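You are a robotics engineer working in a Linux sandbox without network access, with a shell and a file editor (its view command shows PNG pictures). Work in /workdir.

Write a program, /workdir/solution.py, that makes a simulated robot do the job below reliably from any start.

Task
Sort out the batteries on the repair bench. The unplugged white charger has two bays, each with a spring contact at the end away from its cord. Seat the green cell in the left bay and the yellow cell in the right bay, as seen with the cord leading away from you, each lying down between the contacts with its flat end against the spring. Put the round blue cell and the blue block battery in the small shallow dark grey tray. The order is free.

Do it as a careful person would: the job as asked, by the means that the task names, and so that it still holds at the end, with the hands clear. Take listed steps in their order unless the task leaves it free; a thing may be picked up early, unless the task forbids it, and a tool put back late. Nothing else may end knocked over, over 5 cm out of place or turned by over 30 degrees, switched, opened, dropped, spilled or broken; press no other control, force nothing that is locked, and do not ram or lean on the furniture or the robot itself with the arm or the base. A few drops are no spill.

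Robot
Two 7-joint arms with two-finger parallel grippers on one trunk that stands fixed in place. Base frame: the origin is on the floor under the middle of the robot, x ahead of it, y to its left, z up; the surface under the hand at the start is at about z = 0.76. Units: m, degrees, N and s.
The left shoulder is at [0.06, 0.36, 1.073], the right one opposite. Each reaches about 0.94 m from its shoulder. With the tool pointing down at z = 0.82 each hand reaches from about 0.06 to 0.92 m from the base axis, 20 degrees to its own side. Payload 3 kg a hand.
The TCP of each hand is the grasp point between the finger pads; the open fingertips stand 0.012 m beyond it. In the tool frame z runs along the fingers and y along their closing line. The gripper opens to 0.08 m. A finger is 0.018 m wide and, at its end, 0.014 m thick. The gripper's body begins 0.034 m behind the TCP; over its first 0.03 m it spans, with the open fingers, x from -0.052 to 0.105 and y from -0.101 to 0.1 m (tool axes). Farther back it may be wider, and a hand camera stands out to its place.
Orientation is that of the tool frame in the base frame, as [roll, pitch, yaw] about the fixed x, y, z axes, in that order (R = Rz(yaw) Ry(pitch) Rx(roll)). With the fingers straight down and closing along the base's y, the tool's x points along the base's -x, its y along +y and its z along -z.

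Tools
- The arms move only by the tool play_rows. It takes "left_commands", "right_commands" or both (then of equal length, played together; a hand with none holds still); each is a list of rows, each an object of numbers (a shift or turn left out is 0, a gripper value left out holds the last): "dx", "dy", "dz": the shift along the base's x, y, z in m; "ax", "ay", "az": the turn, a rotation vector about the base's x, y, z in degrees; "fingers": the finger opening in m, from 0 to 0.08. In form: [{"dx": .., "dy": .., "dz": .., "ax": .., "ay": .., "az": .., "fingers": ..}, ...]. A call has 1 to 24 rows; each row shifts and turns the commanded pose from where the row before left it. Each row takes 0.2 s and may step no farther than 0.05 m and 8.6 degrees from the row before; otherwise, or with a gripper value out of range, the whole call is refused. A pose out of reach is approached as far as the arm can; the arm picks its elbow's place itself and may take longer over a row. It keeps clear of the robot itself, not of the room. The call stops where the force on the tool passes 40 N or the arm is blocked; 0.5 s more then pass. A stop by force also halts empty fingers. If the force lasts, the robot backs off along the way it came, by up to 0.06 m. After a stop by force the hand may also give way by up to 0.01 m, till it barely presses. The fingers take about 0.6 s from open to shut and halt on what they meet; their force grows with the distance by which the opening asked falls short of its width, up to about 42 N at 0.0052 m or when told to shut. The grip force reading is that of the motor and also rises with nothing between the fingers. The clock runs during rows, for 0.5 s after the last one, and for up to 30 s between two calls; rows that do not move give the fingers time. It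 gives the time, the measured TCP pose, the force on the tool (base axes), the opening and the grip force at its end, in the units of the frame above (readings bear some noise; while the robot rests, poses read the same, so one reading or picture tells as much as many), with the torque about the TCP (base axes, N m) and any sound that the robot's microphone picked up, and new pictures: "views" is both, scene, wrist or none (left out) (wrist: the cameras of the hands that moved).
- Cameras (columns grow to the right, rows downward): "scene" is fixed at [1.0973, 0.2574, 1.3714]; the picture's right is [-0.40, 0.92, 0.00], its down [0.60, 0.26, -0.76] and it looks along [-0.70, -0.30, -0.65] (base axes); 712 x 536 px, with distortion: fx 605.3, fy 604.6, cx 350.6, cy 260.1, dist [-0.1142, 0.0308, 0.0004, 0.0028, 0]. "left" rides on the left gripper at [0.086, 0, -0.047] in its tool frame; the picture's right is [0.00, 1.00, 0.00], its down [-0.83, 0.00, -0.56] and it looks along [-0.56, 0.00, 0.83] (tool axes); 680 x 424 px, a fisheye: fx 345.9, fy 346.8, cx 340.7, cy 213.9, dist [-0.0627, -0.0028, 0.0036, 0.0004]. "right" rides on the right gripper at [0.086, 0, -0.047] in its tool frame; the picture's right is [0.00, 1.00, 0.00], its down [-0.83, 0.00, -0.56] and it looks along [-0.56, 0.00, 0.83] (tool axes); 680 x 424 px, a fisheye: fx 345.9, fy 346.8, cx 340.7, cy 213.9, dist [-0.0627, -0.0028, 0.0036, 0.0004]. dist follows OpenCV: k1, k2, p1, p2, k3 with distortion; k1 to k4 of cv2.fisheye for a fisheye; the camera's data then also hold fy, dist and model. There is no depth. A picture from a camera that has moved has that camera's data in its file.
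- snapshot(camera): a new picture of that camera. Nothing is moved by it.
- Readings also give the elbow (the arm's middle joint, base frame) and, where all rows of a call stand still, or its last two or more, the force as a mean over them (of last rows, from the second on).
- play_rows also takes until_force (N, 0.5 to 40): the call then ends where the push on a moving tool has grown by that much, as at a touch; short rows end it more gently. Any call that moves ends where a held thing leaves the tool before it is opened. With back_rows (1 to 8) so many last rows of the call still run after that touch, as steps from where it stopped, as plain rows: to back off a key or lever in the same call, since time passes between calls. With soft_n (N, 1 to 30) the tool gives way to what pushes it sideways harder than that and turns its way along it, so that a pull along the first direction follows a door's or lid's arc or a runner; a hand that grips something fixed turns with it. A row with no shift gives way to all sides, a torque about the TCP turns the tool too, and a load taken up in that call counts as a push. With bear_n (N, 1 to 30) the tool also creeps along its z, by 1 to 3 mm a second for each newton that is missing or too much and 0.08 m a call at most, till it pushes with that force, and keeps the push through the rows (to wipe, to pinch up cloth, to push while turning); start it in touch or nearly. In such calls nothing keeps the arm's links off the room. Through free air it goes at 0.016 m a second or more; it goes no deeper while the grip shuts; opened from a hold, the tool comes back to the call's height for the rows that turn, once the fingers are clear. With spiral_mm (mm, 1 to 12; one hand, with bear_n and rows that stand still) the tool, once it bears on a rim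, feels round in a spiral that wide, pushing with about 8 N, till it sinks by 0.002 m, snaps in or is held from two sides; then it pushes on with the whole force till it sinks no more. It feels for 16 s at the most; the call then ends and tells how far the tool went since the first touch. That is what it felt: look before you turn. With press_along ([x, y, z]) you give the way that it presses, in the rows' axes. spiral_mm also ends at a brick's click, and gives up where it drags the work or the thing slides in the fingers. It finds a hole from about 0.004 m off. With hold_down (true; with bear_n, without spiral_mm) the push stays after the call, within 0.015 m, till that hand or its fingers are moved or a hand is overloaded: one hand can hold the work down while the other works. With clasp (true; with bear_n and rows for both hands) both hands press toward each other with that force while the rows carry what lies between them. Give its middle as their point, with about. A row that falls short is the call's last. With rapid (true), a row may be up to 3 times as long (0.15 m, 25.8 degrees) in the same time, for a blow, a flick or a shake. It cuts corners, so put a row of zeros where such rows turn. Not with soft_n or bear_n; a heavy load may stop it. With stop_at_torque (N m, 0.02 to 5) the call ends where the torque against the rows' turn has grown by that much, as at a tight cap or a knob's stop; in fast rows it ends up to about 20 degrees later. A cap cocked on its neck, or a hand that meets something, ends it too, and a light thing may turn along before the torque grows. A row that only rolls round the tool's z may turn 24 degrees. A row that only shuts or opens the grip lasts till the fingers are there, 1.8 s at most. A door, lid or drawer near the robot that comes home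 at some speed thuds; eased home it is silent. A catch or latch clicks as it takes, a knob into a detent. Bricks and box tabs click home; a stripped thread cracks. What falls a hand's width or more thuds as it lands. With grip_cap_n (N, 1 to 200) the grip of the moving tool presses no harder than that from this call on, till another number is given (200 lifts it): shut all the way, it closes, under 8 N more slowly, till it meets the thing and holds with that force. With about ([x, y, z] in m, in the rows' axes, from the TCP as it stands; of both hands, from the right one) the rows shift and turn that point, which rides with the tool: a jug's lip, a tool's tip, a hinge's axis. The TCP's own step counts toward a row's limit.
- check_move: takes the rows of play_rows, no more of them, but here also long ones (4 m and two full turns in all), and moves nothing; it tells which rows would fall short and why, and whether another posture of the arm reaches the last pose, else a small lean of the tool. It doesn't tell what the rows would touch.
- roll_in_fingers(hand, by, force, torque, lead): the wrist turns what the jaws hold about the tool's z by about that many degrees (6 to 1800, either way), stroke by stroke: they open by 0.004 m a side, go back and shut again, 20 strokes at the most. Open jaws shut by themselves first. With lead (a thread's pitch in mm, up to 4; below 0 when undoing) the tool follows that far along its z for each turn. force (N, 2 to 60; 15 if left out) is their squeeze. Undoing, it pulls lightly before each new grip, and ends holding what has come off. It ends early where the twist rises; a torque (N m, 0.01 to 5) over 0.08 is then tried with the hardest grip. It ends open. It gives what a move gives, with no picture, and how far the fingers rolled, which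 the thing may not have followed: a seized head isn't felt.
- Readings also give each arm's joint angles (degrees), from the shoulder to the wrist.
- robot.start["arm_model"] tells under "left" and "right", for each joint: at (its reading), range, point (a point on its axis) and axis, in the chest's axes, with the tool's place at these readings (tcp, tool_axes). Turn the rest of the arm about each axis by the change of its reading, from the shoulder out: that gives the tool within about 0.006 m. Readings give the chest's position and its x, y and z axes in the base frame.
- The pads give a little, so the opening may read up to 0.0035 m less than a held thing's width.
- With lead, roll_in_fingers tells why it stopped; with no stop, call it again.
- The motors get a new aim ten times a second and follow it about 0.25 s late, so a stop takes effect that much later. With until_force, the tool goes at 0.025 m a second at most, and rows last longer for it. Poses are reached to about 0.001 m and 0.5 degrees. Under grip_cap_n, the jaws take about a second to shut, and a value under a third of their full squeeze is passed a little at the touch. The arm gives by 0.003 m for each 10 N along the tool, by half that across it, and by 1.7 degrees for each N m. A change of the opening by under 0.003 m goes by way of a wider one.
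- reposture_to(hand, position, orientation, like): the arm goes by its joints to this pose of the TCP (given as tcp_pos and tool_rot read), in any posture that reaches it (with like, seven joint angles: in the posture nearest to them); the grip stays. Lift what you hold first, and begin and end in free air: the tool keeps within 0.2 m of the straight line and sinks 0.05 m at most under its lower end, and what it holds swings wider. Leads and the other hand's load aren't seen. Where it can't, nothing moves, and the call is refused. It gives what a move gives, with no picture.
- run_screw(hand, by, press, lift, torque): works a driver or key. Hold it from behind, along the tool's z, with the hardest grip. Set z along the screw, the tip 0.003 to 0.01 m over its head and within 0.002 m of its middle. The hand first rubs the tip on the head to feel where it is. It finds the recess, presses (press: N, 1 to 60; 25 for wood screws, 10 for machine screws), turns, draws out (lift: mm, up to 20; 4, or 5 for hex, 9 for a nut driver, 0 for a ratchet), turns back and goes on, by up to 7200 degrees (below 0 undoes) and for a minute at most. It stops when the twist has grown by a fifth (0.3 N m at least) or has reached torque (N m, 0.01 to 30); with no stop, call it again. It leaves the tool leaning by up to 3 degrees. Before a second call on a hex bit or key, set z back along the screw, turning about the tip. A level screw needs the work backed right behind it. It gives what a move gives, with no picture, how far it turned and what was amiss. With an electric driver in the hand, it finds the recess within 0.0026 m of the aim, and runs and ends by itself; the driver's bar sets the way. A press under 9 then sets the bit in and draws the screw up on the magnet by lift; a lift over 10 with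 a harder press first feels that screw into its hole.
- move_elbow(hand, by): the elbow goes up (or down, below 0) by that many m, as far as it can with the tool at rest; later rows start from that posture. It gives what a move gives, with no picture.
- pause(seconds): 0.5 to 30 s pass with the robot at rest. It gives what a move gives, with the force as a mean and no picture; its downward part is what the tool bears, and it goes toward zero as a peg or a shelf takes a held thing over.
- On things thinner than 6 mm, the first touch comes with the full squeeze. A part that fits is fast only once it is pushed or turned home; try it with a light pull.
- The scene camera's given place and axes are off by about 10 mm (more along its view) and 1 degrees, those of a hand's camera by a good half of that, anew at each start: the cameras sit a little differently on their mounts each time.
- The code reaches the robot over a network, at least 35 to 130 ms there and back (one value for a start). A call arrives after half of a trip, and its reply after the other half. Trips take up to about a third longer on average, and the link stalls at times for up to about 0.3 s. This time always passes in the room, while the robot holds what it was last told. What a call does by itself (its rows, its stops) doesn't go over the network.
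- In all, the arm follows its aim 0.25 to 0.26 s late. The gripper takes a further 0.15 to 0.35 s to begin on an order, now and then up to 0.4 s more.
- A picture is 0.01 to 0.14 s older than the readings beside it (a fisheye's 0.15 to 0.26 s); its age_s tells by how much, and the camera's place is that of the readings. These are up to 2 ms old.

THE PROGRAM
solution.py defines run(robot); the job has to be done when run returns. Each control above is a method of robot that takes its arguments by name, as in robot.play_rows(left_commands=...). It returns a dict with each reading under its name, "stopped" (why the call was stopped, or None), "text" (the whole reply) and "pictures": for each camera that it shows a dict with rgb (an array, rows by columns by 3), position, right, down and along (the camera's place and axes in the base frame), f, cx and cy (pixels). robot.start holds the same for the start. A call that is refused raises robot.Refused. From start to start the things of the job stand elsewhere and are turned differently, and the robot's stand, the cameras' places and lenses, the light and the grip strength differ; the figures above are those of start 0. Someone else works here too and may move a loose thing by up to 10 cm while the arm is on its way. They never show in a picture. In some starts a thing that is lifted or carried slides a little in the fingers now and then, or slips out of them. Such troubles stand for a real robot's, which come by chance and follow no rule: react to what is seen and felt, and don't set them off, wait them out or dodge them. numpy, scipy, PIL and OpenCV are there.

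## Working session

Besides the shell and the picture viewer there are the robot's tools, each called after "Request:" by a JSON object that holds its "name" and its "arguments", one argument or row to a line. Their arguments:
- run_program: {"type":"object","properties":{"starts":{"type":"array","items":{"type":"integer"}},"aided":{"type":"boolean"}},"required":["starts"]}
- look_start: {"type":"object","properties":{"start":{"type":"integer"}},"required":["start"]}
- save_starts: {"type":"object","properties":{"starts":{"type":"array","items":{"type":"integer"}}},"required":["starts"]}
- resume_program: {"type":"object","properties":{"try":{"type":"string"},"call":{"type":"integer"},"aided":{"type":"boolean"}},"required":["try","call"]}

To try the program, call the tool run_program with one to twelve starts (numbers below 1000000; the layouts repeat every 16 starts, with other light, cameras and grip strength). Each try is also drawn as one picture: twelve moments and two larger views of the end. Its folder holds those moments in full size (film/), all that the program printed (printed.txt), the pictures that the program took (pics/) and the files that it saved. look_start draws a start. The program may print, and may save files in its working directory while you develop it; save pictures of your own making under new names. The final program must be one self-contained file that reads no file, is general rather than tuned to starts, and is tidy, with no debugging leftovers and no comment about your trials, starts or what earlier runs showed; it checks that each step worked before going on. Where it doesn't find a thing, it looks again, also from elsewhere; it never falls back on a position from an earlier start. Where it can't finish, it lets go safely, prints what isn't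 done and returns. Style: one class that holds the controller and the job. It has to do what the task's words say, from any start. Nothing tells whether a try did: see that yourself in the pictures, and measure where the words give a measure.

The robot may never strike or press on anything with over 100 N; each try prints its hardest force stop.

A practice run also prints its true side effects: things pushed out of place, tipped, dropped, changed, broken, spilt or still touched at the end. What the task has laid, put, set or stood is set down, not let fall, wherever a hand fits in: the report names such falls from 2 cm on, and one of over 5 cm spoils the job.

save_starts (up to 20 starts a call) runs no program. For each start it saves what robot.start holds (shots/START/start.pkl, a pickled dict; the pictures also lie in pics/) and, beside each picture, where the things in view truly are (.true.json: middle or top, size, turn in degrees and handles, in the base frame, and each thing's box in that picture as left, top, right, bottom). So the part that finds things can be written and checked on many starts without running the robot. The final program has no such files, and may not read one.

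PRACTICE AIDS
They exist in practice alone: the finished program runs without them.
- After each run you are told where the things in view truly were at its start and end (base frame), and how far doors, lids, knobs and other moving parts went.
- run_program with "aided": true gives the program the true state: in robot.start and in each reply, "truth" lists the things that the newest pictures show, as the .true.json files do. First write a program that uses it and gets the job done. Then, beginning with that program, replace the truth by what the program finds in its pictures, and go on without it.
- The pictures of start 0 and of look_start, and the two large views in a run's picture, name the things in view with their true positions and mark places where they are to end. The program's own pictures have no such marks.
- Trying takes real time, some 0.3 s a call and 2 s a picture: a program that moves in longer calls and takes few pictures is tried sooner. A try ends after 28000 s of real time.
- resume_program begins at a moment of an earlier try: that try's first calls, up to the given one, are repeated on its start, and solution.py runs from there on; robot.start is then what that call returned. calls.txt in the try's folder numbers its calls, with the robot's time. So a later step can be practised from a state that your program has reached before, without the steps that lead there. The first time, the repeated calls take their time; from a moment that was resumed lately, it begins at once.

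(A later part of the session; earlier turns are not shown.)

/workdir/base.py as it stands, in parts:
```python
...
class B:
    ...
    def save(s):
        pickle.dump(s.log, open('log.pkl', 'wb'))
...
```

```bash
cd /workdir && sed -n 521,1000p solution.py
```

```text
    mask = cv2.morphologyEx(mask, cv2.MORPH_OPEN, disc(1))
    for contour in cv2.findContours(mask, cv2.RETR_EXTERNAL, cv2.CHAIN_APPROX_SIMPLE)[0]:
        hull = cv2.convexHull(contour).astype(np.float32)
        vivid = view.masks["vivid"][cv2.fillPoly(np.zeros_like(mask), [contour], 1) > 0]
        if cv2.contourArea(contour) > max(90, cv2.contourArea(hull) / 3) and vivid.mean() > 0.12:
            yield hull


def could_rest(place, support, charger):
    """Whether a place is within reach, and something bears a thing so high above the bench."""
    on_charger = charger is not None and over(transform(inv(charger), [place]), CHARGER_BODY, 0)
    return (bool(on_charger) == (support > 0)
            and min(span(hand, place) for hand in SIDE) < WORKING_RADIUS)


def explanations(view, colour, patch, charger):
    """Level things, on the bench or on the charger, with how well they cover a patch."""
    moments = cv2.moments(patch)
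    eye = view.pose[:3, 3]
    ray = pixel_rays(view, np.array([[moments["m10"], moments["m01"]]]) / moments["m00"])[0]
    shapes = [(name, size) for name in SIZES if COLOUR[name] == colour for size in SIZES[name]]
    for (name, size), support in product(shapes, (0, SUPPORTS[-1])):
        place = eye + ray * (BENCH_Z + support + size[2] / 2 - eye[2]) / min(ray[2], -0.01)
        if ray[2] > -0.35 or not could_rest(place, support, charger):
            continue
        thing, options = make_thing(name, size, np.eye(4)), []
        for yaw in range(0, 180, 12):
            guess = moved_to(thing, frame(place, (0, 0, yaw)))
            shape = cv2.convexHull(project(view, corners_of(guess)).astype(np.float32))
            common = cv2.intersectConvexConvex(shape, patch)[0]
            options.append((common / (cv2.contourArea(shape) + moments["m00"] - common), guess))
        peaks = [option for k, option in enumerate(options)
                 if option[0] >= max(0.35, options[k - 1][0], options[k + 1 - len(options)][0])]
        yield from sorted(peaks, key=first)[-2:]


def tray_explanations(view, charger):
    """The tray where grey, with any blue things in it, best matches its shape."""
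    pose = best_match(view, view.masks["grey"] | view.masks["blue"], TRAY_BOXES[:1], TRAY_BOXES[:0],
                      range(0, 180, 10), [BENCH_Z + TRAY_SIZE[2] / 2])
    if could_rest(pose[:3, 3], 0, charger):
        yield 1, make_thing(TRAY, TRAY_SIZE, pose)


def sightings(view, charger):
    """The things that a picture seems to show, the most trusted first.

    Each comes with its rivals: the other poses and things that would explain the same patch.
    """
    found, solids = [], {} if charger is None else {CHARGER: (charger, CHARGER_BOXES)}
    groups = [explanations(view, COLOUR[name], patch, charger)
              for name in CELLS for patch in patches(view, COLOUR[name])]
    for group in [*groups, tray_explanations(view, charger)]:
        fits = []
        for cover, guess in group:
            distance = norm(guess.pose[:3, 3] - view.pose[:3, 3])
            spread = (0.008, 0.008, 0.02 * distance, 0, 0, 12)
            reach = int(np.clip(3 / distance, 8, 28))
            score, thing = track(guess, [view], solids, spread, reach=reach)
            thing.pose = along_sight(view, thing.pose, guess.pose[2, 3])
            toppled = thing.name == BLOCK and thing.size[2] < BLOCK_SIZE[2]
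            thing.trust = score - distance - 0.15 * toppled
            if score > 0.6 and share_in_sight(view, thing, solids) > 0.4:
                fits.append((thing.trust + cover / 3, thing))
        if fits:
            found.append(max(fits, key=first)[1])
            found[-1].rivals = [moved_to(thing, thing.pose) for _, thing in fits]
    return sorted(found, key=lambda thing: -thing.trust)


def triangulate(guesses, views, solids):
    """The thing in the pose that all the pictures bear out, or None.

    It is taken to lie level on the bench, the tray's floor or the charger, unless another
    pose agrees clearly better.
    """
    name, fits = guesses[0].name, []
    supports = SUPPORTS[:1] if name == TRAY else SUPPORTS
    for guess, support, reach in product(guesses, supports, (8, 24)):
        rest = levelled(guess.pose, BENCH_Z + support + guess.size[2] / 2)
        if abs(rest[2, 3] - guess.pose[2, 3]) < DECK / 2:
            fits.append(track(moved_to(guess, rest), views, solids, ON_A_PLANE, reach=reach))
    if name != TRAY and max(map(first, fits), default=0) < 1 - CLEARLY:
        spread = (0.008, 0.008, 0.008, 10 * (name == BLOCK), 10, 10)
        for guess in guesses + [thing for _, thing in sorted(fits, key=first)[-1:]]:
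            score, thing = track(guess, views, solids, spread, guess.pose[:3, :3], 24)
            if corners_of(thing)[:, 2].min() > BENCH_Z - 3 * MM:
                fits.append((score - CLEARLY, thing))
    score, thing = max(fits, key=first, default=(0, None))
    if score < CONVINCING:
        return None
    if name in CELLS:
        pitch = -np.degrees(np.arcsin(thing.pose[2, 0]))
        thing.pose = levelled(thing.pose) @ frame(turn=(0, pitch, 0))
    thing.trust = score
    return thing


def button_evidence(view, cell, solids):
    """From -1 to 1: whether the end that faces the camera looks as the cell's pose has it.

    The flat end has one colour all over, while the other has a grey button in its middle.
    """
    eye = transform(inv(cell.pose), view.pose[:3, 3])
    out = np.array([np.sign(eye[0]), 0, 0])
    face = out * cell.size[0] / 2
    across = unit(np.cross(eye, out))
    spot = np.array([face + (a * across + b * np.cross(across, out)) * MM
                     for a, b in product((-0.8, 0, 0.8), (-1.5, 0, 1.5))])
    spots = np.array([spot - 4.8 * MM * across, spot + MM * out, spot + 4.8 * MM * across])
    hidden = not in_sight(view, transform(cell.pose, spot), solids).all()
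    if hidden or unit(eye - face) @ out < 0.34:
        return 0.0
    contrast = 0.0
    for offset in np.arange(-2, 1.1, 0.5) * MM:
        pixels = project(view, transform(cell.pose, spots + offset * out))
        left, middle, right = tints(sample(view.rgb, pixels).mean(1))
        if min((side - middle) @ HUE[COLOUR[cell.name]] for side in (left, right)) > 0:
            contrast = max(contrast, min(norm(left - middle), norm(right - middle)))
    return out[0] * np.interp(contrast, BUTTON_CONTRAST, (-1, 1))


def oriented(cell, view, solids):
    """The cell the way round that this picture and the earlier ones speak for."""
    votes = cell.votes + button_evidence(view, cell, solids)
    cell = moved_to(cell, cell.pose @ END_FOR_END if votes < 0 else cell.pose)
    cell.votes = abs(votes)
    return cell


# ---------------------------------------------------------------- finding the charger

def guess_charger(view):
    """The pose in which the charger's top best matches the picture, seen as from above.

    Several heights are tried, because the camera's place may not be known well yet.
    """
    brightness = view.rgb[..., 1] / np.median(view.rgb[..., 1][view.clear])
    white = np.minimum(brightness, 1) ** 2 * view.masks["grey"]
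    heights = BENCH_Z + DECK + np.arange(-18, 19, 9) * MM
    return best_match(view, white, CHARGER_BODY, CHARGER_BLACK, range(0, 360, 6), heights)


def charger_edges(view, charger):
    """The points where black parts stand out against the white deck, and the way to the white."""
    eye = transform(inv(charger), view.pose[:3, 3])
    edges = []
    for box, axis, ends in product(CHARGER_BLACK, range(3), product((0, 1), repeat=2)):
        others = [k for k in range(3) if k != axis]
        point, out = np.zeros(3), np.zeros(3)
        point[others], out[others] = box[ends, others], 2 * np.array(ends) - 1
        if ((eye - point) * out > 0).sum() == 1:
            for point[axis] in np.arange(box[0, axis] + MM, box[1, axis] - MM, 2 * MM):
                edges.append((point.copy(), np.eye(3)[axis], out))
    points, along, out = np.swapaxes(edges, 0, 1)
    rays = points - eye
    across = unit(np.cross(rays, along))
    across *= (np.sign((across * out).sum(1)) * norm(rays, axis=1) / view.picture["f"])[:, None]
    usable = ~rays_hit(eye, rays - 2 * across, CHARGER_METAL)
    for beside in (rays + 0.5 * across, rays + 3 * across):
        deck = (eye - beside * eye[2] / beside[:, 2:])[:, :2]
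        usable &= ~rays_hit(eye, beside, np.vstack([CHARGER_BLACK, CHARGER_METAL]))
        usable &= ((deck > CHARGER_BODY[0, 0, :2] + 4 * MM)
                   & (deck < CHARGER_BODY[0, 1, :2] - 4 * MM)).all(1)
    pixels, ahead, aside = [project(view, transform(charger, points + offset))
                            for offset in (0, along * MM, across)]
    normals = unit(ahead - pixels)[:, ::-1] * (1, -1)
    normals *= np.sign((normals * (aside - pixels)).sum(1))[:, None]
    covered = grown(~view.clear | view.masks["green"] | view.masks["yellow"], 4)
    usable &= sample(~covered, pixels[None])[0] > 0.99
    return points[usable], pixels[usable], normals[usable]


def match_edges(view, charger, reach):
    """Looks for each edge point of the charger within so many pixels of where it should be."""
    points, pixels, normals = charger_edges(view, charger)
    if len(points) < 40:
        return None
    steps = np.arange(-reach - 2, reach + 2.1, 0.25)
    line = pixels[:, None] + steps[:, None] * normals[:, None]
    sideways = (normals[:, ::-1] * (1, -1))[:, None]
    grey = view.rgb.mean(2)
    profile = np.mean([sample(grey, line + k * sideways) for k in (-1, 0, 1)], axis=0)
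    profile = cv2.GaussianBlur(profile, (9, 1), 1.6)
    slope = profile[:, 10:-6] - profile[:, 6:-10]
    peaks = (slope >= np.roll(slope, 1, 1)) & (slope >= np.roll(slope, -1, 1))
    peaks[:, [0, -1]] = False
    strength = peaks * slope / (profile[:, :-16] + 10)
    offsets, found = steps[8:-8][strength.argmax(1)], strength.max(1) > 0.12
    return SimpleNamespace(points=points[found], normals=normals[found],
                           pixels=(pixels + offsets[:, None] * normals)[found],
                           share=np.mean(found & (abs(offsets) < 1.3)))


def edge_errors(view, charger, match):
    offsets = project(view, transform(charger, match.points)) - match.pixels
    errors = (offsets * match.normals).sum(1)
    return errors - np.clip(errors.sum() / max(len(errors), 1), -0.4, 0.4)


def fit_charger(view, charger, spread):
    """The charger's pose near a guess, from its edges; None if the picture does not bear it out."""
    pixels_per_mm = view.picture["f"] * MM / norm(view.pose[:3, 3] - charger[:3, 3])
    pose = charger
    for reach in (7, 4, 2, 1):
        match = match_edges(view, pose, max(2, round(reach * pixels_per_mm)))
        if match is None:
            return None
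        change = solve(lambda c: edge_errors(view, nudged(charger, c), match), spread)
        pose = nudged(charger, change)
    match = match_edges(view, pose, 3)
    return pose if match and match.share > 0.6 and tilt_of(pose) < 3.5 else None


def fit_mount(views):
    """The correction of a camera's mount under which its sightings of the charger agree.

    Gives the correction, the charger's pose and the error that remains in each view, in pixels.
    """
    matches = [match_edges(view, view.charger, 3) for view in views]
    start = levelled(views[-1].charger, BENCH_Z + DECK)

    def errors(change):
        mount, charger = frame(change[:3], change[3:6]), nudged(start, change[6:])
        return [edge_errors(seen_from(view, view.pose @ mount), charger, match)
                for view, match in zip(views, matches)]

    change = solve(lambda c: np.concatenate(errors(c)),
                   (0.01, 0.01, 0.01, 1, 1, 1, 0.02, 0.02, 0, 0, 0, 3))
    remains = [np.median(abs(error)) for error in errors(change)]
    return frame(change[:3], change[3:6]), nudged(start, change[6:]), remains


# ---------------------------------------------------------------- planning

def pointing(position, yaw=0, lean=(0, 0, 0)):
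    """A tool pose with the fingers down. At yaw 0 the camera is on the robot's side."""
    return frame(position, lean) @ frame(turn=(0, 0, yaw)) @ DOWN


def middle_yaw(hand, place):
    """The yaw at which the last joint is in the middle of its range."""
    return bearing(place - SHOULDER[hand]) - 45 * SIDE[hand]


def yaw_and_lean(hand, tool):
    lean = turn_between((0, 0, -1), tool[:3, 2])
    middle = middle_yaw(hand, tool[:3, 3])
    return middle + wrapped(bearing(-(frame(turn=-lean) @ tool)[:, 0]) - middle), lean


def in_reach(hand, tool, spare=0.0):
    """Whether the arm reaches a pose, with this share of its length and its twist to spare."""
    along = tool[:3, 2]
    flange = tool[:3, 3] - WRIST_BEHIND * along - SHOULDER[hand]
    wrist = flange - WRIST_ASIDE * unit(flange - (flange @ along) * along)
    twist = yaw_and_lean(hand, tool)[0] - middle_yaw(hand, tool[:3, 3])
    return max(norm(wrist) / ARM_LENGTH, abs(twist) / WRIST_RANGE) < 1 - spare


def viewpoint(hand, place, yaw, distance):
    """A tool pose that points at a place, leaning as far as the arm's reach demands."""
    middle = middle_yaw(hand, place)
    yaw = middle + np.clip(wrapped(yaw - middle), 5 - WRIST_RANGE, WRIST_RANGE - 5)
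    axis = unit(np.cross((0, 0, -1), place - SHOULDER[hand]))
    back = frame((0, 0, -distance))
    poses = [pointing(place, yaw, axis * lean) @ back for lean in range(0, 40, 3)]
    return next((pose for pose in poses if in_reach(hand, pose)), poses[-1])


def hand_points(opening):
    return np.vstack([HAND_POINTS, *fingers_at(opening)])


def rise_needed(points, solids, margin):
    """How far points must rise to be above the bench and all solids within a sideways margin."""
    rise = BENCH_Z - points[:, 2].min()
    points = points[points[:, 2] < TRAVEL_Z + 0.03]
    for pose, boxes in solids.values():
        local = transform(inv(pose), points)
        rise = (boxes[:, 1, 2] - local[:, 2:])[over(local, boxes, margin)].max(initial=rise)
    return rise


def grasps(hand, thing, solids, skews=(0,)):
    """The ways to take a thing without touching anything else. The plainest costs least."""
    is_cell = thing.name in CELLS
    turns = [*product((0, 180), (0, -6, 6) if is_cell else (0,), skews), (90, 0, 0), (270, 0, 0)]
    tips_z = max(thing.size[2] / 2 - DEEPEST_GRIP, 1.1 * MM - thing.size[2] / 2)
    found = []
    for (yaw, roll, skew), pitch, shift in product(turns, PITCHES, (0, -0.14, 0.14, -0.28, 0.28)):
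        length, width = thing.size[:2] if yaw % 180 == 0 else thing.size[1::-1]
        angle = np.radians(abs(pitch))
        back = FINGER[0, 1, 2] + FINGER[0, 1, 0] * np.tan(angle) - GRIP_DEPTH / np.cos(angle)
        tool = (thing.pose @ frame((0, 0, tips_z + GRIP_DEPTH), (0, 0, yaw))
                @ frame((shift * length, 0, 0), (roll, 0, skew)) @ frame(turn=(0, pitch, 0))
                @ DOWN @ frame((0, 0, -back)))
        if not in_reach(hand, tool, 0.005):
            continue
        for tightness, (gap, margin) in enumerate(np.array([[20, 5], [11, 3], [6, 1]]) * MM):
            opening = width + gap + 0.4 * MM * abs(skew)
            swept = np.vstack([hand_points(opening), *fingers_at(width)])
            rise = max(0, rise_needed(transform(tool, swept), solids, margin) + MM)
            if rise < (4.2 if is_cell else 8) * MM:
                cost = (tilt_of(tool @ DOWN) / 20 + abs(roll) / 3 + 8 * abs(shift) + tightness ** 2
                        + rise / (2 * MM) + 3 * (not 0 <= pitch <= 45) + (width / 0.025) ** 2)
                found.append(SimpleNamespace(cost=cost, tool=raised(tool, rise), width=width,
                                             opening=opening))
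                break
    return found


def squeezed(grip):
    """A thing's pose in the tool frame once the pads have centred it and squared it up."""
    axis = grip[:3, np.argmax(abs(grip[1, :3]))]
    return nudged(grip, np.r_[0, -grip[1, 3], 0, turn_between(axis, (0, np.sign(axis[1]), 0))])


def in_bay(charger, name, short, height, tilt):
    """A cell's pose with its button so far short of the contact, so high and so far tipped down."""
    return (charger @ frame((CONTACT_X - short, BAY_Y[name], height), (0, tilt, 0))
            @ frame((-BUTTON_X, 0, 0)))


def bay_routes(cell, charger):
    """The poses through which a cell passes from above its bay to between the contacts."""
    poses = [in_bay(charger, cell.name, *stage) for stage in ENTRY]
    return [SimpleNamespace(goal=CHARGER, poses=poses, margin=MM, slack=2 * MM)]


def is_above(pose, other):
    shift, turn = difference(pose, other)
    return norm(shift[:2]) < 8 * MM and norm(turn) < 10


def resting_routes(goal, thing, places, solids):
    """The routes down to the free ones among places, each given as cost, pose and margin."""
    own = box_points(solid_of(moved_to(thing, np.eye(4)))[1], 5 * MM)
    own[:, 2] = np.maximum(own[:, 2], -thing.size[2] / 2)
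    routes = []
    for cost, pose, margin in places:
        if rise_needed(transform(pose, own), solids, margin) < MM:
            shift, turn = difference(thing.pose, pose)
            cost += 3 * norm(shift) + norm(turn) / 600 + (not is_above(thing.pose, pose))
            routes.append(SimpleNamespace(goal=goal, poses=[pose], margin=min(margin, 5 * MM),
                                          slack=4 * MM, cost=cost))
    return sorted(routes, key=lambda route: route.cost)


def tray_routes(thing, tray, solids):
    """Routes into the tray. Lying across it, off its middle, a thing leaves room for the other."""
    height = TRAY_FLOOR_Z + thing.size[2] / 2
    places = []
    for x, yaw, margin in product((-33, -27, -15, 15, 27, 33), range(0, 360, 90), (5, 2)):
        pose = tray @ frame((x * MM, 0, height), (0, 0, yaw))
        places.append((abs(x) / 20 + (yaw % 180 == 0) - margin, pose, margin * MM))
    return resting_routes(TRAY, thing, places, solids)


def bench_routes(thing, charger, solids, view):
    """Routes to bare wood that both hands reach, at best with a cell's button towards the cord."""
    cord = 0 if charger is None else bearing(charger[:, 0])
    height = BENCH_Z + thing.size[2] / 2
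    places = []
    for x, y in product(np.arange(0.54, 0.7, 0.04), np.arange(-0.28, 0.3, 0.04)):
        patch = box_points([[(x - 0.04, y - 0.04, BENCH_Z), (x + 0.04, y + 0.04, BENCH_Z)]], 0.005)
        if sample(view.clear & ~view.masks["wood"], project(view, patch)[None]).mean() < 0.1:
            for yaw in range(-135, 181, 45):
                pose = frame((x, y, height), (0, 0, cord + yaw))
                places.append((10 * abs(y) + 3 * x + abs(yaw) / 20, pose, 0.05))
    return resting_routes(BENCH, thing, places, solids)


def rows_through(poses, step, turn):
    """The rows that lead from the first pose through the others, in steps no larger than given."""
    rows = []
    for start, end in zip(poses, poses[1:]):
        shift, rotation = difference(start, end)
        count = int(max(norm(shift) / step, norm(rotation) / turn)) + 1
        values = (np.r_[shift, rotation] / count).tolist()
        rows += [dict(zip(("dx", "dy", "dz", "ax", "ay", "az"), values))] * count
    return rows


# ---------------------------------------------------------------- the controller and the job

class BatterySorter:
    """Works with one hand at a time.

    A step that goes wrong raises RuntimeError and is redone at once. A search that finds nothing
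    raises LookupError and is repeated after the other batteries have had their turn.
    """

    def __init__(self, robot):
        self.robot = robot
        self.setbacks = (RuntimeError, LookupError, ValueError, cv2.error, robot.Refused)
        self.readings = robot.start
        self.hand = "right"
        self.mounts = dict.fromkeys(SIDE)
        self.view = None
        self.charger = None
        self.things = {}
        self.held = None
        self.inserted, self.placed = set(), set()
        self.out_of_reach = None

    # -------- moving

    @property
    def tool(self):
        pose = frame(self.readings[f"{self.hand}_tcp_pos"])
        angles = self.readings[f"{self.hand}_tool_rot"]
        pose[:3, :3] = Rotation.from_euler("xyz", angles, degrees=True).as_matrix()
        return pose

    @property
    def opening(self):
        return self.readings[f"{self.hand}_grip_width"]

    @property
    def carried(self):
        """The held thing with its pose in the base frame rather than the tool's."""
        return moved_to(self.held, self.tool @ self.held.pose)

    def play(self, rows, **options):
        """Plays rows and gives the reason why they were cut short, or None."""
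        for start in range(0, len(rows), ROWS_PER_CALL):
            commands = {f"{self.hand}_commands": rows[start:start + ROWS_PER_CALL]}
            self.readings = self.robot.play_rows(**commands, **options)
            stopped = self.readings["stopped"]
            if self.held and (self.opening < CELL_RADIUS or SLIPPED in str(stopped)):
                fallen, self.held = self.carried, None
                fallen.pose = levelled(fallen.pose, BENCH_Z + fallen.size[2] / 2)
                fallen.trust = PROMISING
                self.remember(fallen)
                self.set_fingers(RELEASE_GAP)
                raise RuntimeError("it slipped out of the fingers")
            if stopped:
                return stopped
        return None

    def set_fingers(self, opening, **options):
        stopped = self.play([{"fingers": float(np.clip(opening, 0, WIDE))}], **options)
        if stopped and SLIPPED not in stopped:
            raise RuntimeError(f"the fingers were stopped: {stopped}")

    def move(self, *poses, exactly=False):
        """Goes through poses in free air."""
        step, turn = (0.018, 6) if self.held else (0.04, 8)
        for _ in range(3):
            stopped = self.play(rows_through([self.tool, *poses], step, turn))
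            if stopped and SLIPPED not in stopped:
                raise RuntimeError(f"the arm was stopped: {stopped}")
            shift, rotation = map(norm, difference(self.tool, poses[-1]))
            if not stopped:
                poses = poses[-1:]
                if not exactly or shift > 0.01 or (shift < 0.6 * MM and rotation < 0.6):
                    break
        if exactly and (shift > 2 * MM or rotation > 2):
            raise RuntimeError("the hand does not reach its pose")

    def feel(self, *poses, force, step=4 * MM, turn=2):
        """Goes slowly through poses, and tells whether a touch ended that."""
        return bool(self.play(rows_through([self.tool, *poses], step, turn), until_force=force))

    def descend(self, pose):
        if self.feel(pose, force=6) and self.tool[2, 3] > pose[2, 3] + 2 * MM:
            raise RuntimeError("something is in the hand's way")

    def aloft(self, tool):
        """The tool pose, raised until the hand and its load pass over all that is on the bench.

        A load is carried low, provided that it is known where the tall things stand.
        """
        if not self.held:
            return raised(tool, max(0, TRAVEL_Z - transform(tool, hand_points(WIDE))[:, 2].min()))
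        points = transform(tool, np.vstack([hand_points(self.opening), corners_of(self.held)]))
        solids = self.solids(self.held.name)
        floor = CARRY_Z if {BLOCK, CHARGER} <= {self.held.name, *solids} else TRAVEL_Z
        rise = rise_needed(points, solids, LOAD_MARGIN) + LOAD_CLEARANCE
```

```bash
cd /workdir && sed -n 1001,1456p solution.py
```

```text
        return raised(tool, max(0, rise, floor - points[:, 2].min()))

    def path(self, start, end):
        """Poses that lead up and then across to above the end, turning as the wrist allows."""
        ends = [np.hstack([pose[:3, 3], *yaw_and_lean(self.hand, pose)]) for pose in (start, end)]
        count = max(6, int(norm(difference(start, end)[0]) / LOAD_MARGIN) + 2)
        return [self.aloft(pointing(at[:3], at[3], at[4:])) for at in np.linspace(*ends, count)]

    def travel(self, pose):
        self.move(*self.path(self.tool, pose))

    def arm_can_follow(self, poses):
        rows = rows_through([self.tool, *poses], np.inf, np.inf)
        return "fall short" not in self.robot.check_move(**{f"{self.hand}_commands": rows})["text"]

    def unwind(self):
        """Takes the arm back to an easy posture if its shoulder has wound up."""
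        angles = self.readings[f"{self.hand}_joint angles"]
        if max(abs(angles[0]), abs(angles[2])) > SHOULDER_RANGE:
            place = READY * (1, SIDE[self.hand], 1)
            self.travel(pointing(place))
            with suppress(self.robot.Refused):
                self.readings = self.robot.reposture_to(
                    hand=self.hand, position=place.tolist(), orientation=[180, 0, 180],
                    like=READY_JOINTS)

    def park(self):
        self.travel(pointing(PARKING * (1, SIDE[self.hand], 1)))

    def use(self, hand):
        if hand != self.hand:
            self.park()
            self.hand = hand

    # -------- looking

    def solids(self, but):
        """All known obstacles but the named thing."""
        solids = {name: solid_of(thing) for name, thing in self.things.items() if name != but}
        if self.charger is not None:
            solids[CHARGER] = (self.charger, CHARGER_BOXES)
        return solids

    def take_view(self):
        self.play([{}])
        picture = self.robot.snapshot(camera=self.hand)["pictures"][self.hand]
        return make_view(picture, self.mounts[self.hand], self.tool, self.opening)

    def aim_at(self, place, yaw, distance):
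        self.unwind()
        self.travel(viewpoint(self.hand, place, yaw, distance))
        if self.opening < WIDE - 0.005:
            self.set_fingers(WIDE)

    def look(self, caution=0.02):
        """Takes a picture and brings what is known of the load and the bench up to date."""
        view = self.view = self.take_view()
        view.confirmed = {BENCH}
        if self.held:
            self.measure_grip(view, caution)
            view.clear = view.clear & ~grown(silhouette(view, corners_of(self.carried)), 6)
            view.confirmed.add(self.held.name)
        if self.mounts[self.hand] is not None:
            self.confirm(view)
        view.things = sightings(view, self.charger)
        for seen in view.things:
            rivals = [known for known in self.things.values()
                      if known.name == seen.name or could_be_same(known, seen)]
            if seen.name not in view.confirmed and all(
                    known.name not in view.confirmed and known.trust < seen.trust
                    for known in rivals):
                self.remember(seen)
                view.confirmed.add(seen.name)
        return view

    def confirm(self, view):
        """Checks the known things nearby against a picture, and doubts those that it lacks."""
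        eye = view.pose[:3, 3]
        if self.charger is not None and norm(self.charger[:3, 3] - eye) < 0.22:
            charger = fit_charger(view, self.charger, (0.005, 0.005, 0, 0, 0, 3))
            if charger is not None:
                self.charger = charger
                view.confirmed.add(CHARGER)
        for name, thing in list(self.things.items()):
            if norm(thing.pose[:3, 3] - eye) > 0.3:
                continue
            solids = self.solids(name)
            score, now = track(thing, [view], solids, ON_A_PLANE, reach=8)
            if score > CONVINCING and norm(difference(thing.pose, now.pose)[0]) < 5 * MM:
                if thing.trust > WELL_TRUSTED:
                    view.confirmed.add(name)
            elif share_in_sight(view, thing, solids) > 0.6:
                thing.trust = min(thing.trust, PROMISING)
                if colour_share(view, thing, solids, (0.3, 0.6, 0.9)) < 0.1:
                    del self.things[name]

    def remember(self, thing):
        """Notes where a thing is, and forgets any look-alike that was taken to be there."""
        self.things = {name: other for name, other in self.things.items()
                       if not could_be_same(thing, other)}
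        self.things[thing.name] = thing

    def measure_grip(self, view, caution):
        """Finds how the held thing lies, if enough of it shows.

        A slide is believed only if it improves the agreement by the caution for each millimetre.
        """
        before, solids = self.carried, self.solids(self.held.name)
        if len(outline(view, before, solids, 1).points) < FEW_POINTS + 3:
            return

        def merit(fit):
            shift, turn = map(norm, difference(before.pose, fit[1].pose))
            return fit[0] - caution * np.hypot(shift / MM, turn / 2)

        fits = [track(before, [view], solids, spread, self.tool[:3, :3], reach)
                for spread, reach in SLIDES]
        score, thing = max((agreement(view, before, solids), before), *fits, key=merit)
        if score < 0.5:
            raise RuntimeError("it does not lie squarely in the fingers")
        if thing.name in BAY_Y:
            thing = oriented(thing, view, solids)
        self.held = moved_to(thing, inv(self.tool) @ thing.pose)

    def survey(self):
        """Yields pictures of the bench from one place after another."""
        for stations in SURVEY_STATIONS:
            for hand in sorted(SIDE, key=lambda hand: hand != self.hand):
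                for x, y, yaw, distance in stations:
                    self.use(hand)
                    self.aim_at(np.array([x, y * SIDE[hand], BENCH_Z]), -yaw * SIDE[hand], distance)
                    yield self.look()

    def find_charger(self):
        for view in self.survey():
            pose = fit_charger(view, guess_charger(view), UNCALIBRATED)
            if pose is not None:
                self.charger = levelled(along_sight(view, pose, BENCH_Z + DECK))
                return
        raise LookupError("the charger is not to be seen")

    def calibrate(self):
        """Finds how the camera sits on the hand from several pictures of the charger."""
        side, views = SIDE[self.hand], []
        for x, y, yaw, distance in CALIBRATION_STATIONS:
            self.aim_at(transform(self.charger, (x, y * side, 0)), -yaw * side, distance)
            view = self.take_view()
            view.charger = fit_charger(view, guess_charger(view), UNCALIBRATED)
            if view.charger is not None:
                views.append(view)
            if len(views) == CALIBRATION_VIEWS:
                mount, charger, errors = fit_mount(views)
                if max(errors) < 0.8:
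                    self.mounts[self.hand], self.charger = mount, charger
                    return
                del views[np.argmax(errors)]
        self.charger = None
        raise RuntimeError("the pictures of the charger disagree")

    def choose_hand(self, thing):
        """The hand for which neither a thing nor its goal is far; the present one if in doubt."""
        goal = self.things.get(TRAY, thing).pose
        if thing.name in BAY_Y:
            goal = in_bay(self.charger, thing.name, 0, 0, 0)

        def strain(hand):
            farthest = max(span(hand, thing.pose[:3, 3]) + 0.03, span(hand, goal[:3, 3]), EASY_SPAN)
            return farthest + 0.1 * ((hand, thing.name) == self.out_of_reach)

        return min(SIDE, key=lambda hand: (strain(hand), hand != self.hand))

    def inspect(self, guess):
        """Looks closely at a thing from both ends. Gives it, or None if it is not there."""
        name, place = guess.name, guess.pose[:3, 3]
        self.use(self.choose_hand(guess))
        if self.mounts[self.hand] is None:
            self.calibrate()
        views = []
        stand_off, distance = (0, 0.11) if name == TRAY else (0.035, 0.075)
        ends = [end * guess.pose[:3, 0] for end in (1, -1)]
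        for direction in sorted(ends, key=lambda end: end @ self.tool[:3, 0]):
            self.aim_at(place - stand_off * direction, bearing(direction), distance)
            views.append(self.look())
        seen = [rival for view in views for thing in view.things for rival in thing.rivals
                if rival.name == name]
        seen.sort(key=lambda thing: -thing.trust)
        solids = self.solids(name)
        thing = triangulate([guess, *seen[:3]], views, solids)
        if thing is None:
            return None
        thing.votes = 0.0
        for view in views if name in BAY_Y else ():
            thing = oriented(thing, view, solids)
        self.remember(thing)
        return thing

    def guesses(self, name):
        """Yields where a thing may be: as last seen, then as a search shows, the doubtful last."""
        doubtful = []
        for _ in chain(range(3), self.survey()):
            thing = self.things.pop(name, None)
            if thing and thing.trust < PROMISING:
                doubtful.append(thing)
            elif thing:
                yield thing
        yield from sorted(doubtful, key=lambda thing: -thing.trust)[:4]

    def locate(self, name):
        for guess in self.guesses(name):
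            thing = self.inspect(guess)
            if thing:
                return thing
        raise LookupError(f"the {name} is not to be seen")

    # -------- choosing a grasp and a route

    def route_options(self, thing, to_goal):
        """Yields the routes to a thing's goal, and then those to a stopover on the bench."""
        solids = self.solids(thing.name)
        if to_goal and thing.name in BAY_Y and thing.votes > 0.5:
            yield bay_routes(thing, self.charger)
        if to_goal and thing.name not in BAY_Y and TRAY in self.things:
            yield tray_routes(thing, self.things[TRAY].pose, solids)
        yield bench_routes(thing, self.charger, solids, self.view)

    def tool_poses(self, route, grip, opening, solids, spare=0.0):
        """The tool's poses along a route, if they are in reach and leave the hand room."""
        poses = [pose @ inv(grip) for pose in route.poses]
        points = hand_points(opening + RELEASE_GAP)
        rises = (rise_needed(transform(pose, points), solids, route.margin) for pose in poses)
        if all(in_reach(self.hand, pose, spare) for pose in poses) and max(rises) < route.slack:
            return poses
        return None

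    def choose_grasp(self, thing):
        """The plainest grasp with which the thing can also be put where it is to go."""
        solids = self.solids(thing.name)
        options = grasps(self.hand, thing, solids) or grasps(self.hand, thing, solids, (-20, 20))
        tool = self.tool
        options.sort(key=lambda grasp: grasp.cost + norm(difference(tool, grasp.tool)[1]) / 900)

        def plans(routes):
            for grasp in options:
                grip = squeezed(inv(grasp.tool) @ thing.pose)
                ways = (self.tool_poses(route, grip, grasp.width, solids, SPARE_REACH)
                        for route in routes)
                for poses in islice(filter(None, ways), 2):
                    yield grasp, poses

        for routes in self.route_options(thing, to_goal=True):
            for grasp, poses in islice(plans(routes), REACH_CHECKS):
                if self.arm_can_follow([*self.path(tool, grasp.tool), grasp.tool,
                                        *self.path(grasp.tool, poses[0]), *poses]):
                    self.out_of_reach = None
                    return grasp
        self.out_of_reach = self.hand, thing.name
        self.things = {name: known for name, known in self.things.items()
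                       if known.trust > WELL_TRUSTED}
        raise RuntimeError("the hand cannot get at it")

    def choose_route(self, to_goal):
        """The best route for the held thing as it lies in the fingers, with the tool's poses."""
        solids = self.solids(self.held.name)
        for routes in self.route_options(self.carried, to_goal):
            ways = ((route, self.tool_poses(route, self.held.pose, self.opening, solids))
                    for route in routes)
            for route, poses in islice((way for way in ways if way[1]), REACH_CHECKS):
                if self.arm_can_follow([*self.path(self.tool, poses[0]), *poses]):
                    return route, poses
        raise RuntimeError("there is no place to put it")

    # -------- handling

    def pick_up(self, thing):
        grasp = self.choose_grasp(thing)
        self.travel(raised(grasp.tool, 0.03))
        self.set_fingers(grasp.opening)
        self.descend(raised(grasp.tool, 0.03))
        view = self.look()
        score, now = track(thing, [view], self.solids(thing.name), ON_A_PLANE)
        shift, turn = difference(thing.pose, now.pose)
        if score < 0.6 or norm(shift) > 4 * MM or norm(turn) > 6:
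            raise RuntimeError("it is no longer where it was")
        tool = now.pose @ inv(thing.pose) @ grasp.tool
        self.move(raised(tool, 0.028), exactly=True)
        self.descend(tool)
        for force in (GENTLE_GRIP, FULL_GRIP):
            self.set_fingers(0, grip_cap_n=force)
            if not grasp.width - 4.5 * MM < self.opening < 1.2 * grasp.width:
                self.set_fingers(grasp.opening, grip_cap_n=FULL_GRIP)
                raise RuntimeError("the fingers did not get hold of it")
        self.held = moved_to(now, squeezed(inv(self.tool) @ now.pose))
        self.things.pop(thing.name, None)
        self.inserted.discard(thing.name)
        self.placed.discard(thing.name)
        self.move(raised(self.tool, 0.035))
        self.look()

    def deliver(self, to_goal):
        """Carries the held thing to its goal or else to a stopover, and puts it there."""
        route, poses = self.choose_route(to_goal)
        for _ in range(4):
            self.travel(poses[0])
            if route.goal not in self.look().confirmed:
                self.forget(route.goal)
                raise RuntimeError(f"the {route.goal} is no longer where it was")
            route, poses = self.choose_route(to_goal)
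            if is_above(self.tool, poses[0]):
                self.descend(raised(poses[0], 0.012))
                if route.goal == CHARGER:
                    self.insert(poses)
                else:
                    self.set_down(poses[0], route.goal)
                return
        raise RuntimeError("its place keeps changing")

    def forget(self, name):
        self.things.pop(name, None)
        if name == CHARGER:
            self.charger = None

    def release(self):
        self.remember(self.carried)
        self.held = None
        self.set_fingers(self.opening + RELEASE_GAP)
        self.move(raised(self.tool, 0.01), raised(self.tool, 0.035))

    def set_down(self, tool, goal):
        if not self.feel(raised(tool, -6 * MM), force=3, step=1.5 * MM):
            raise RuntimeError("nothing is under it")
        if self.tool[2, 3] > tool[2, 3] + 5 * MM:
            raise RuntimeError("it met something on the way down")
        if goal == TRAY:
            self.placed.add(self.held.name)
        self.release()

    def insert(self, poses):
        """Sets the button against the contact, swings the flat end down the spring, and lets go."""
        name = self.held.name
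        self.move(raised(poses[0], 0.011), exactly=True)
        for pose in poses:
            if self.feel(pose, force=10, step=1.5 * MM, turn=2.2):
                break
        self.look(caution=0.05)
        if not self.is_in_bay(self.carried, within=(3, 3, 7)):
            raise RuntimeError("it did not go between the contacts")
        self.inserted.add(name)
        self.release()
        self.press_home(name)

    def press_home(self, name):
        """Presses a cell down with the shut fingertips, and checks by touch that it is down."""
        top = in_bay(self.charger, name, 0, 2 * CELL_RADIUS, 0)
        yaw = 180 if self.tool[:3, 0] @ top[:3, 0] > 0 else 0
        edge, _, length = FINGER[0, 1]
        homes = [top @ frame(turn=(0, -lean, 0)) @ pointing((edge * np.sign(lean), 0, length), yaw)
                 for lean in sorted(range(-35, 36, 5), key=abs)]
        home = next((pose for pose in homes if in_reach(self.hand, pose, SPARE_REACH)), homes[-1])
        self.set_fingers(0)
        self.travel(home)
        self.move(raised(home, 0.014), exactly=True)
        self.feel(raised(home, -8 * MM), force=12, step=1.5 * MM)
        self.inserted.discard(name)
        if abs(self.tool[2, 3] - home[2, 3]) > 2 * MM:
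            raise RuntimeError("it did not go down into its bay")
        self.remember(moved_to(self.things[name], self.seat(name)))
        self.placed.add(name)

    def let_go_safely(self):
        """Frees the hand after a setback, setting down whatever it holds."""
        try:
            if self.held:
                self.move(self.aloft(self.tool))
                poses = self.choose_route(to_goal=False)[1]
                self.travel(poses[0])
        except self.setbacks as setback:
            print(f"While making room: {setback}.")
        try:
            if self.held:
                self.feel(raised(self.tool, BENCH_Z - self.tool[2, 3]), force=3, step=2 * MM)
                self.release()
            self.move(self.aloft(self.tool))
        except self.setbacks as setback:
            print(f"While letting go: {setback}.")

    # -------- the job

    def seat(self, name):
        return in_bay(self.charger, name, 0, CELL_RADIUS, 0)

    def is_in_bay(self, cell, within):
        """Whether a cell lies along its bay, within so many millimetres of its seat."""
        offset = inv(self.seat(cell.name)) @ cell.pose
        return abs(offset[0, 0]) > 0.99 and (abs(offset[:3, 3]) / MM < within).all()

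    def is_in_place(self, thing):
        """Whether a thing is where it belongs, and was put there if the hand can get at it."""
        if thing.name in BAY_Y:
            return thing.name in self.placed and self.is_in_bay(thing, within=(6, 4, 7))
        if TRAY not in self.things:
            raise RuntimeError("the tray is no longer where it was")
        if thing.name not in self.placed and grasps(self.hand, thing, self.solids(thing.name)):
            return False
        corners = transform(inv(self.things[TRAY].pose), corners_of(thing))
        return ((abs(corners[:, :2]) < TRAY_INSIDE + 2.5 * MM).all() and tilt_of(thing.pose) < 8
                and corners[:, 2].min() < TRAY_FLOOR_Z + 4 * MM)

    def settle(self, name):
        """Works on one battery until it is seen in its place.

        Tells whether it is there, and whether it already was at the first look.
        """
        for attempt in range(ATTEMPTS):
            try:
                if self.charger is None:
                    self.find_charger()
                tray = self.things.get(TRAY)
                if name not in BAY_Y and (not tray or tray.trust < WELL_TRUSTED):
                    self.locate(TRAY)
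                thing = self.locate(name)
                if self.is_in_place(thing):
                    return True, attempt == 0
                if name in self.inserted and self.is_in_bay(thing, within=(3, 3, 9)):
                    self.press_home(name)
                else:
                    self.pick_up(thing)
                    self.deliver(to_goal=True)
            except self.setbacks as setback:
                print(f"The {name}: {setback}.")
                self.let_go_safely()
                if isinstance(setback, LookupError):
                    break
        return False, False

    def clear_away(self):
        """Takes both hands away from the bench."""
        for hand in SIDE:
            self.hand = hand
            try:
                self.park()
            except self.setbacks as setback:
                print(f"While parking the {hand} hand: {setback}.")

    def do_job(self):
        self.clear_away()
        for _ in range(ROUNDS):
            results = {name: self.settle(name) for name in ORDER}
            if all(untouched for _, untouched in results.values()):
                break
        self.clear_away()
        undone = [name for name, (done, _) in results.items() if not done]
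        print(f"Not done: {', '.join(undone)}." if undone else "All four batteries are in place.")


def run(robot):
    BatterySorter(robot).do_job()
```

```bash
cd /workdir && ls runs/024_start132 && wc -l runs/024_start132/calls.txt && sed -n 212,245p runs/024_start132/calls.txt | cut -c1-260 && python - <<'E'
from PIL import Image
import numpy as np, cv2
d='runs/024_start132/pics/'
ims=[]
for f,c in (('240_right',(340,330)),('252_right',(340,320)),('275_right',(340,290)),('297_right',(340,280)),('382_right',(340,340)),('386_right',(340,340)),('398_right',(340,330)),('446_right',(340,330))):
    a=np.array(Image.open(d+f+'.png').convert('RGB')).astype(float)
    x,y=c; x-=10; y=min(y,424-90)
    a=a[y-90:y+90,x-90:x+90]; a=np.clip(a*120/np.median(a),0,255).astype(np.uint8)
    a=cv2.resize(a,(360,360),interpolation=cv2.INTER_CUBIC); cv2.putText(a,f,(4,16),0,0.55,(255,0,0),1); ims.append(a)
Image.fromarray(np.vstack([np.hstack(ims[:4]),np.hstack(ims[4:])])).save('v/b132.png')
E
```

```text
calls.txt
film
film.png
pics
printed.txt
solution.py
447 runs/024_start132/calls.txt
212 307.8 s play_rows
213 308.7 s play_rows
214 309.9 s play_rows
215 311.1 s play_rows
216 312.2 s play_rows
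217 313.0 s play_rows
218 313.0 s snapshot
219 314.6 s play_rows
220 315.6 s play_rows
221 316.8 s play_rows
222 318.5 s play_rows
223 319.3 s play_rows
224 322.4 s play_rows
225 323.1 s play_rows
226 324.9 s play_rows
227 326.2 s play_rows
228 327.0 s play_rows
229 327.1 s snapshot
230 332.7 s play_rows
231 333.8 s play_rows
232 334.5 s play_rows
233 334.6 s snapshot
234 336.1 s check_move
235 337.9 s play_rows
236 339.0 s play_rows
237 339.8 s play_rows
238 340.5 s play_rows
239 340.6 s snapshot
240 341.6 s play_rows
241 342.5 s play_rows
242 343.3 s play_rows
243 345.5 s play_rows
244 347.2 s play_rows
245 348.7 s play_rows
```

View /workdir/v/b132.png

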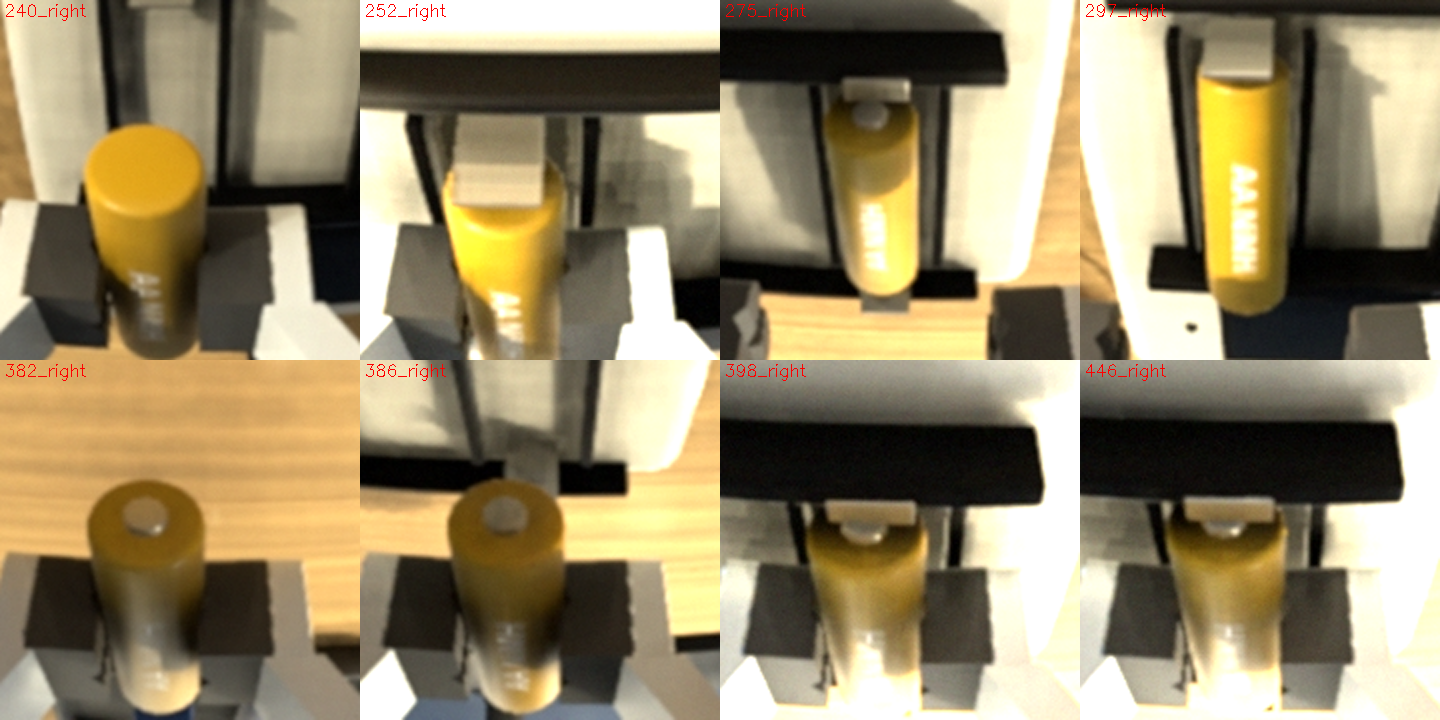

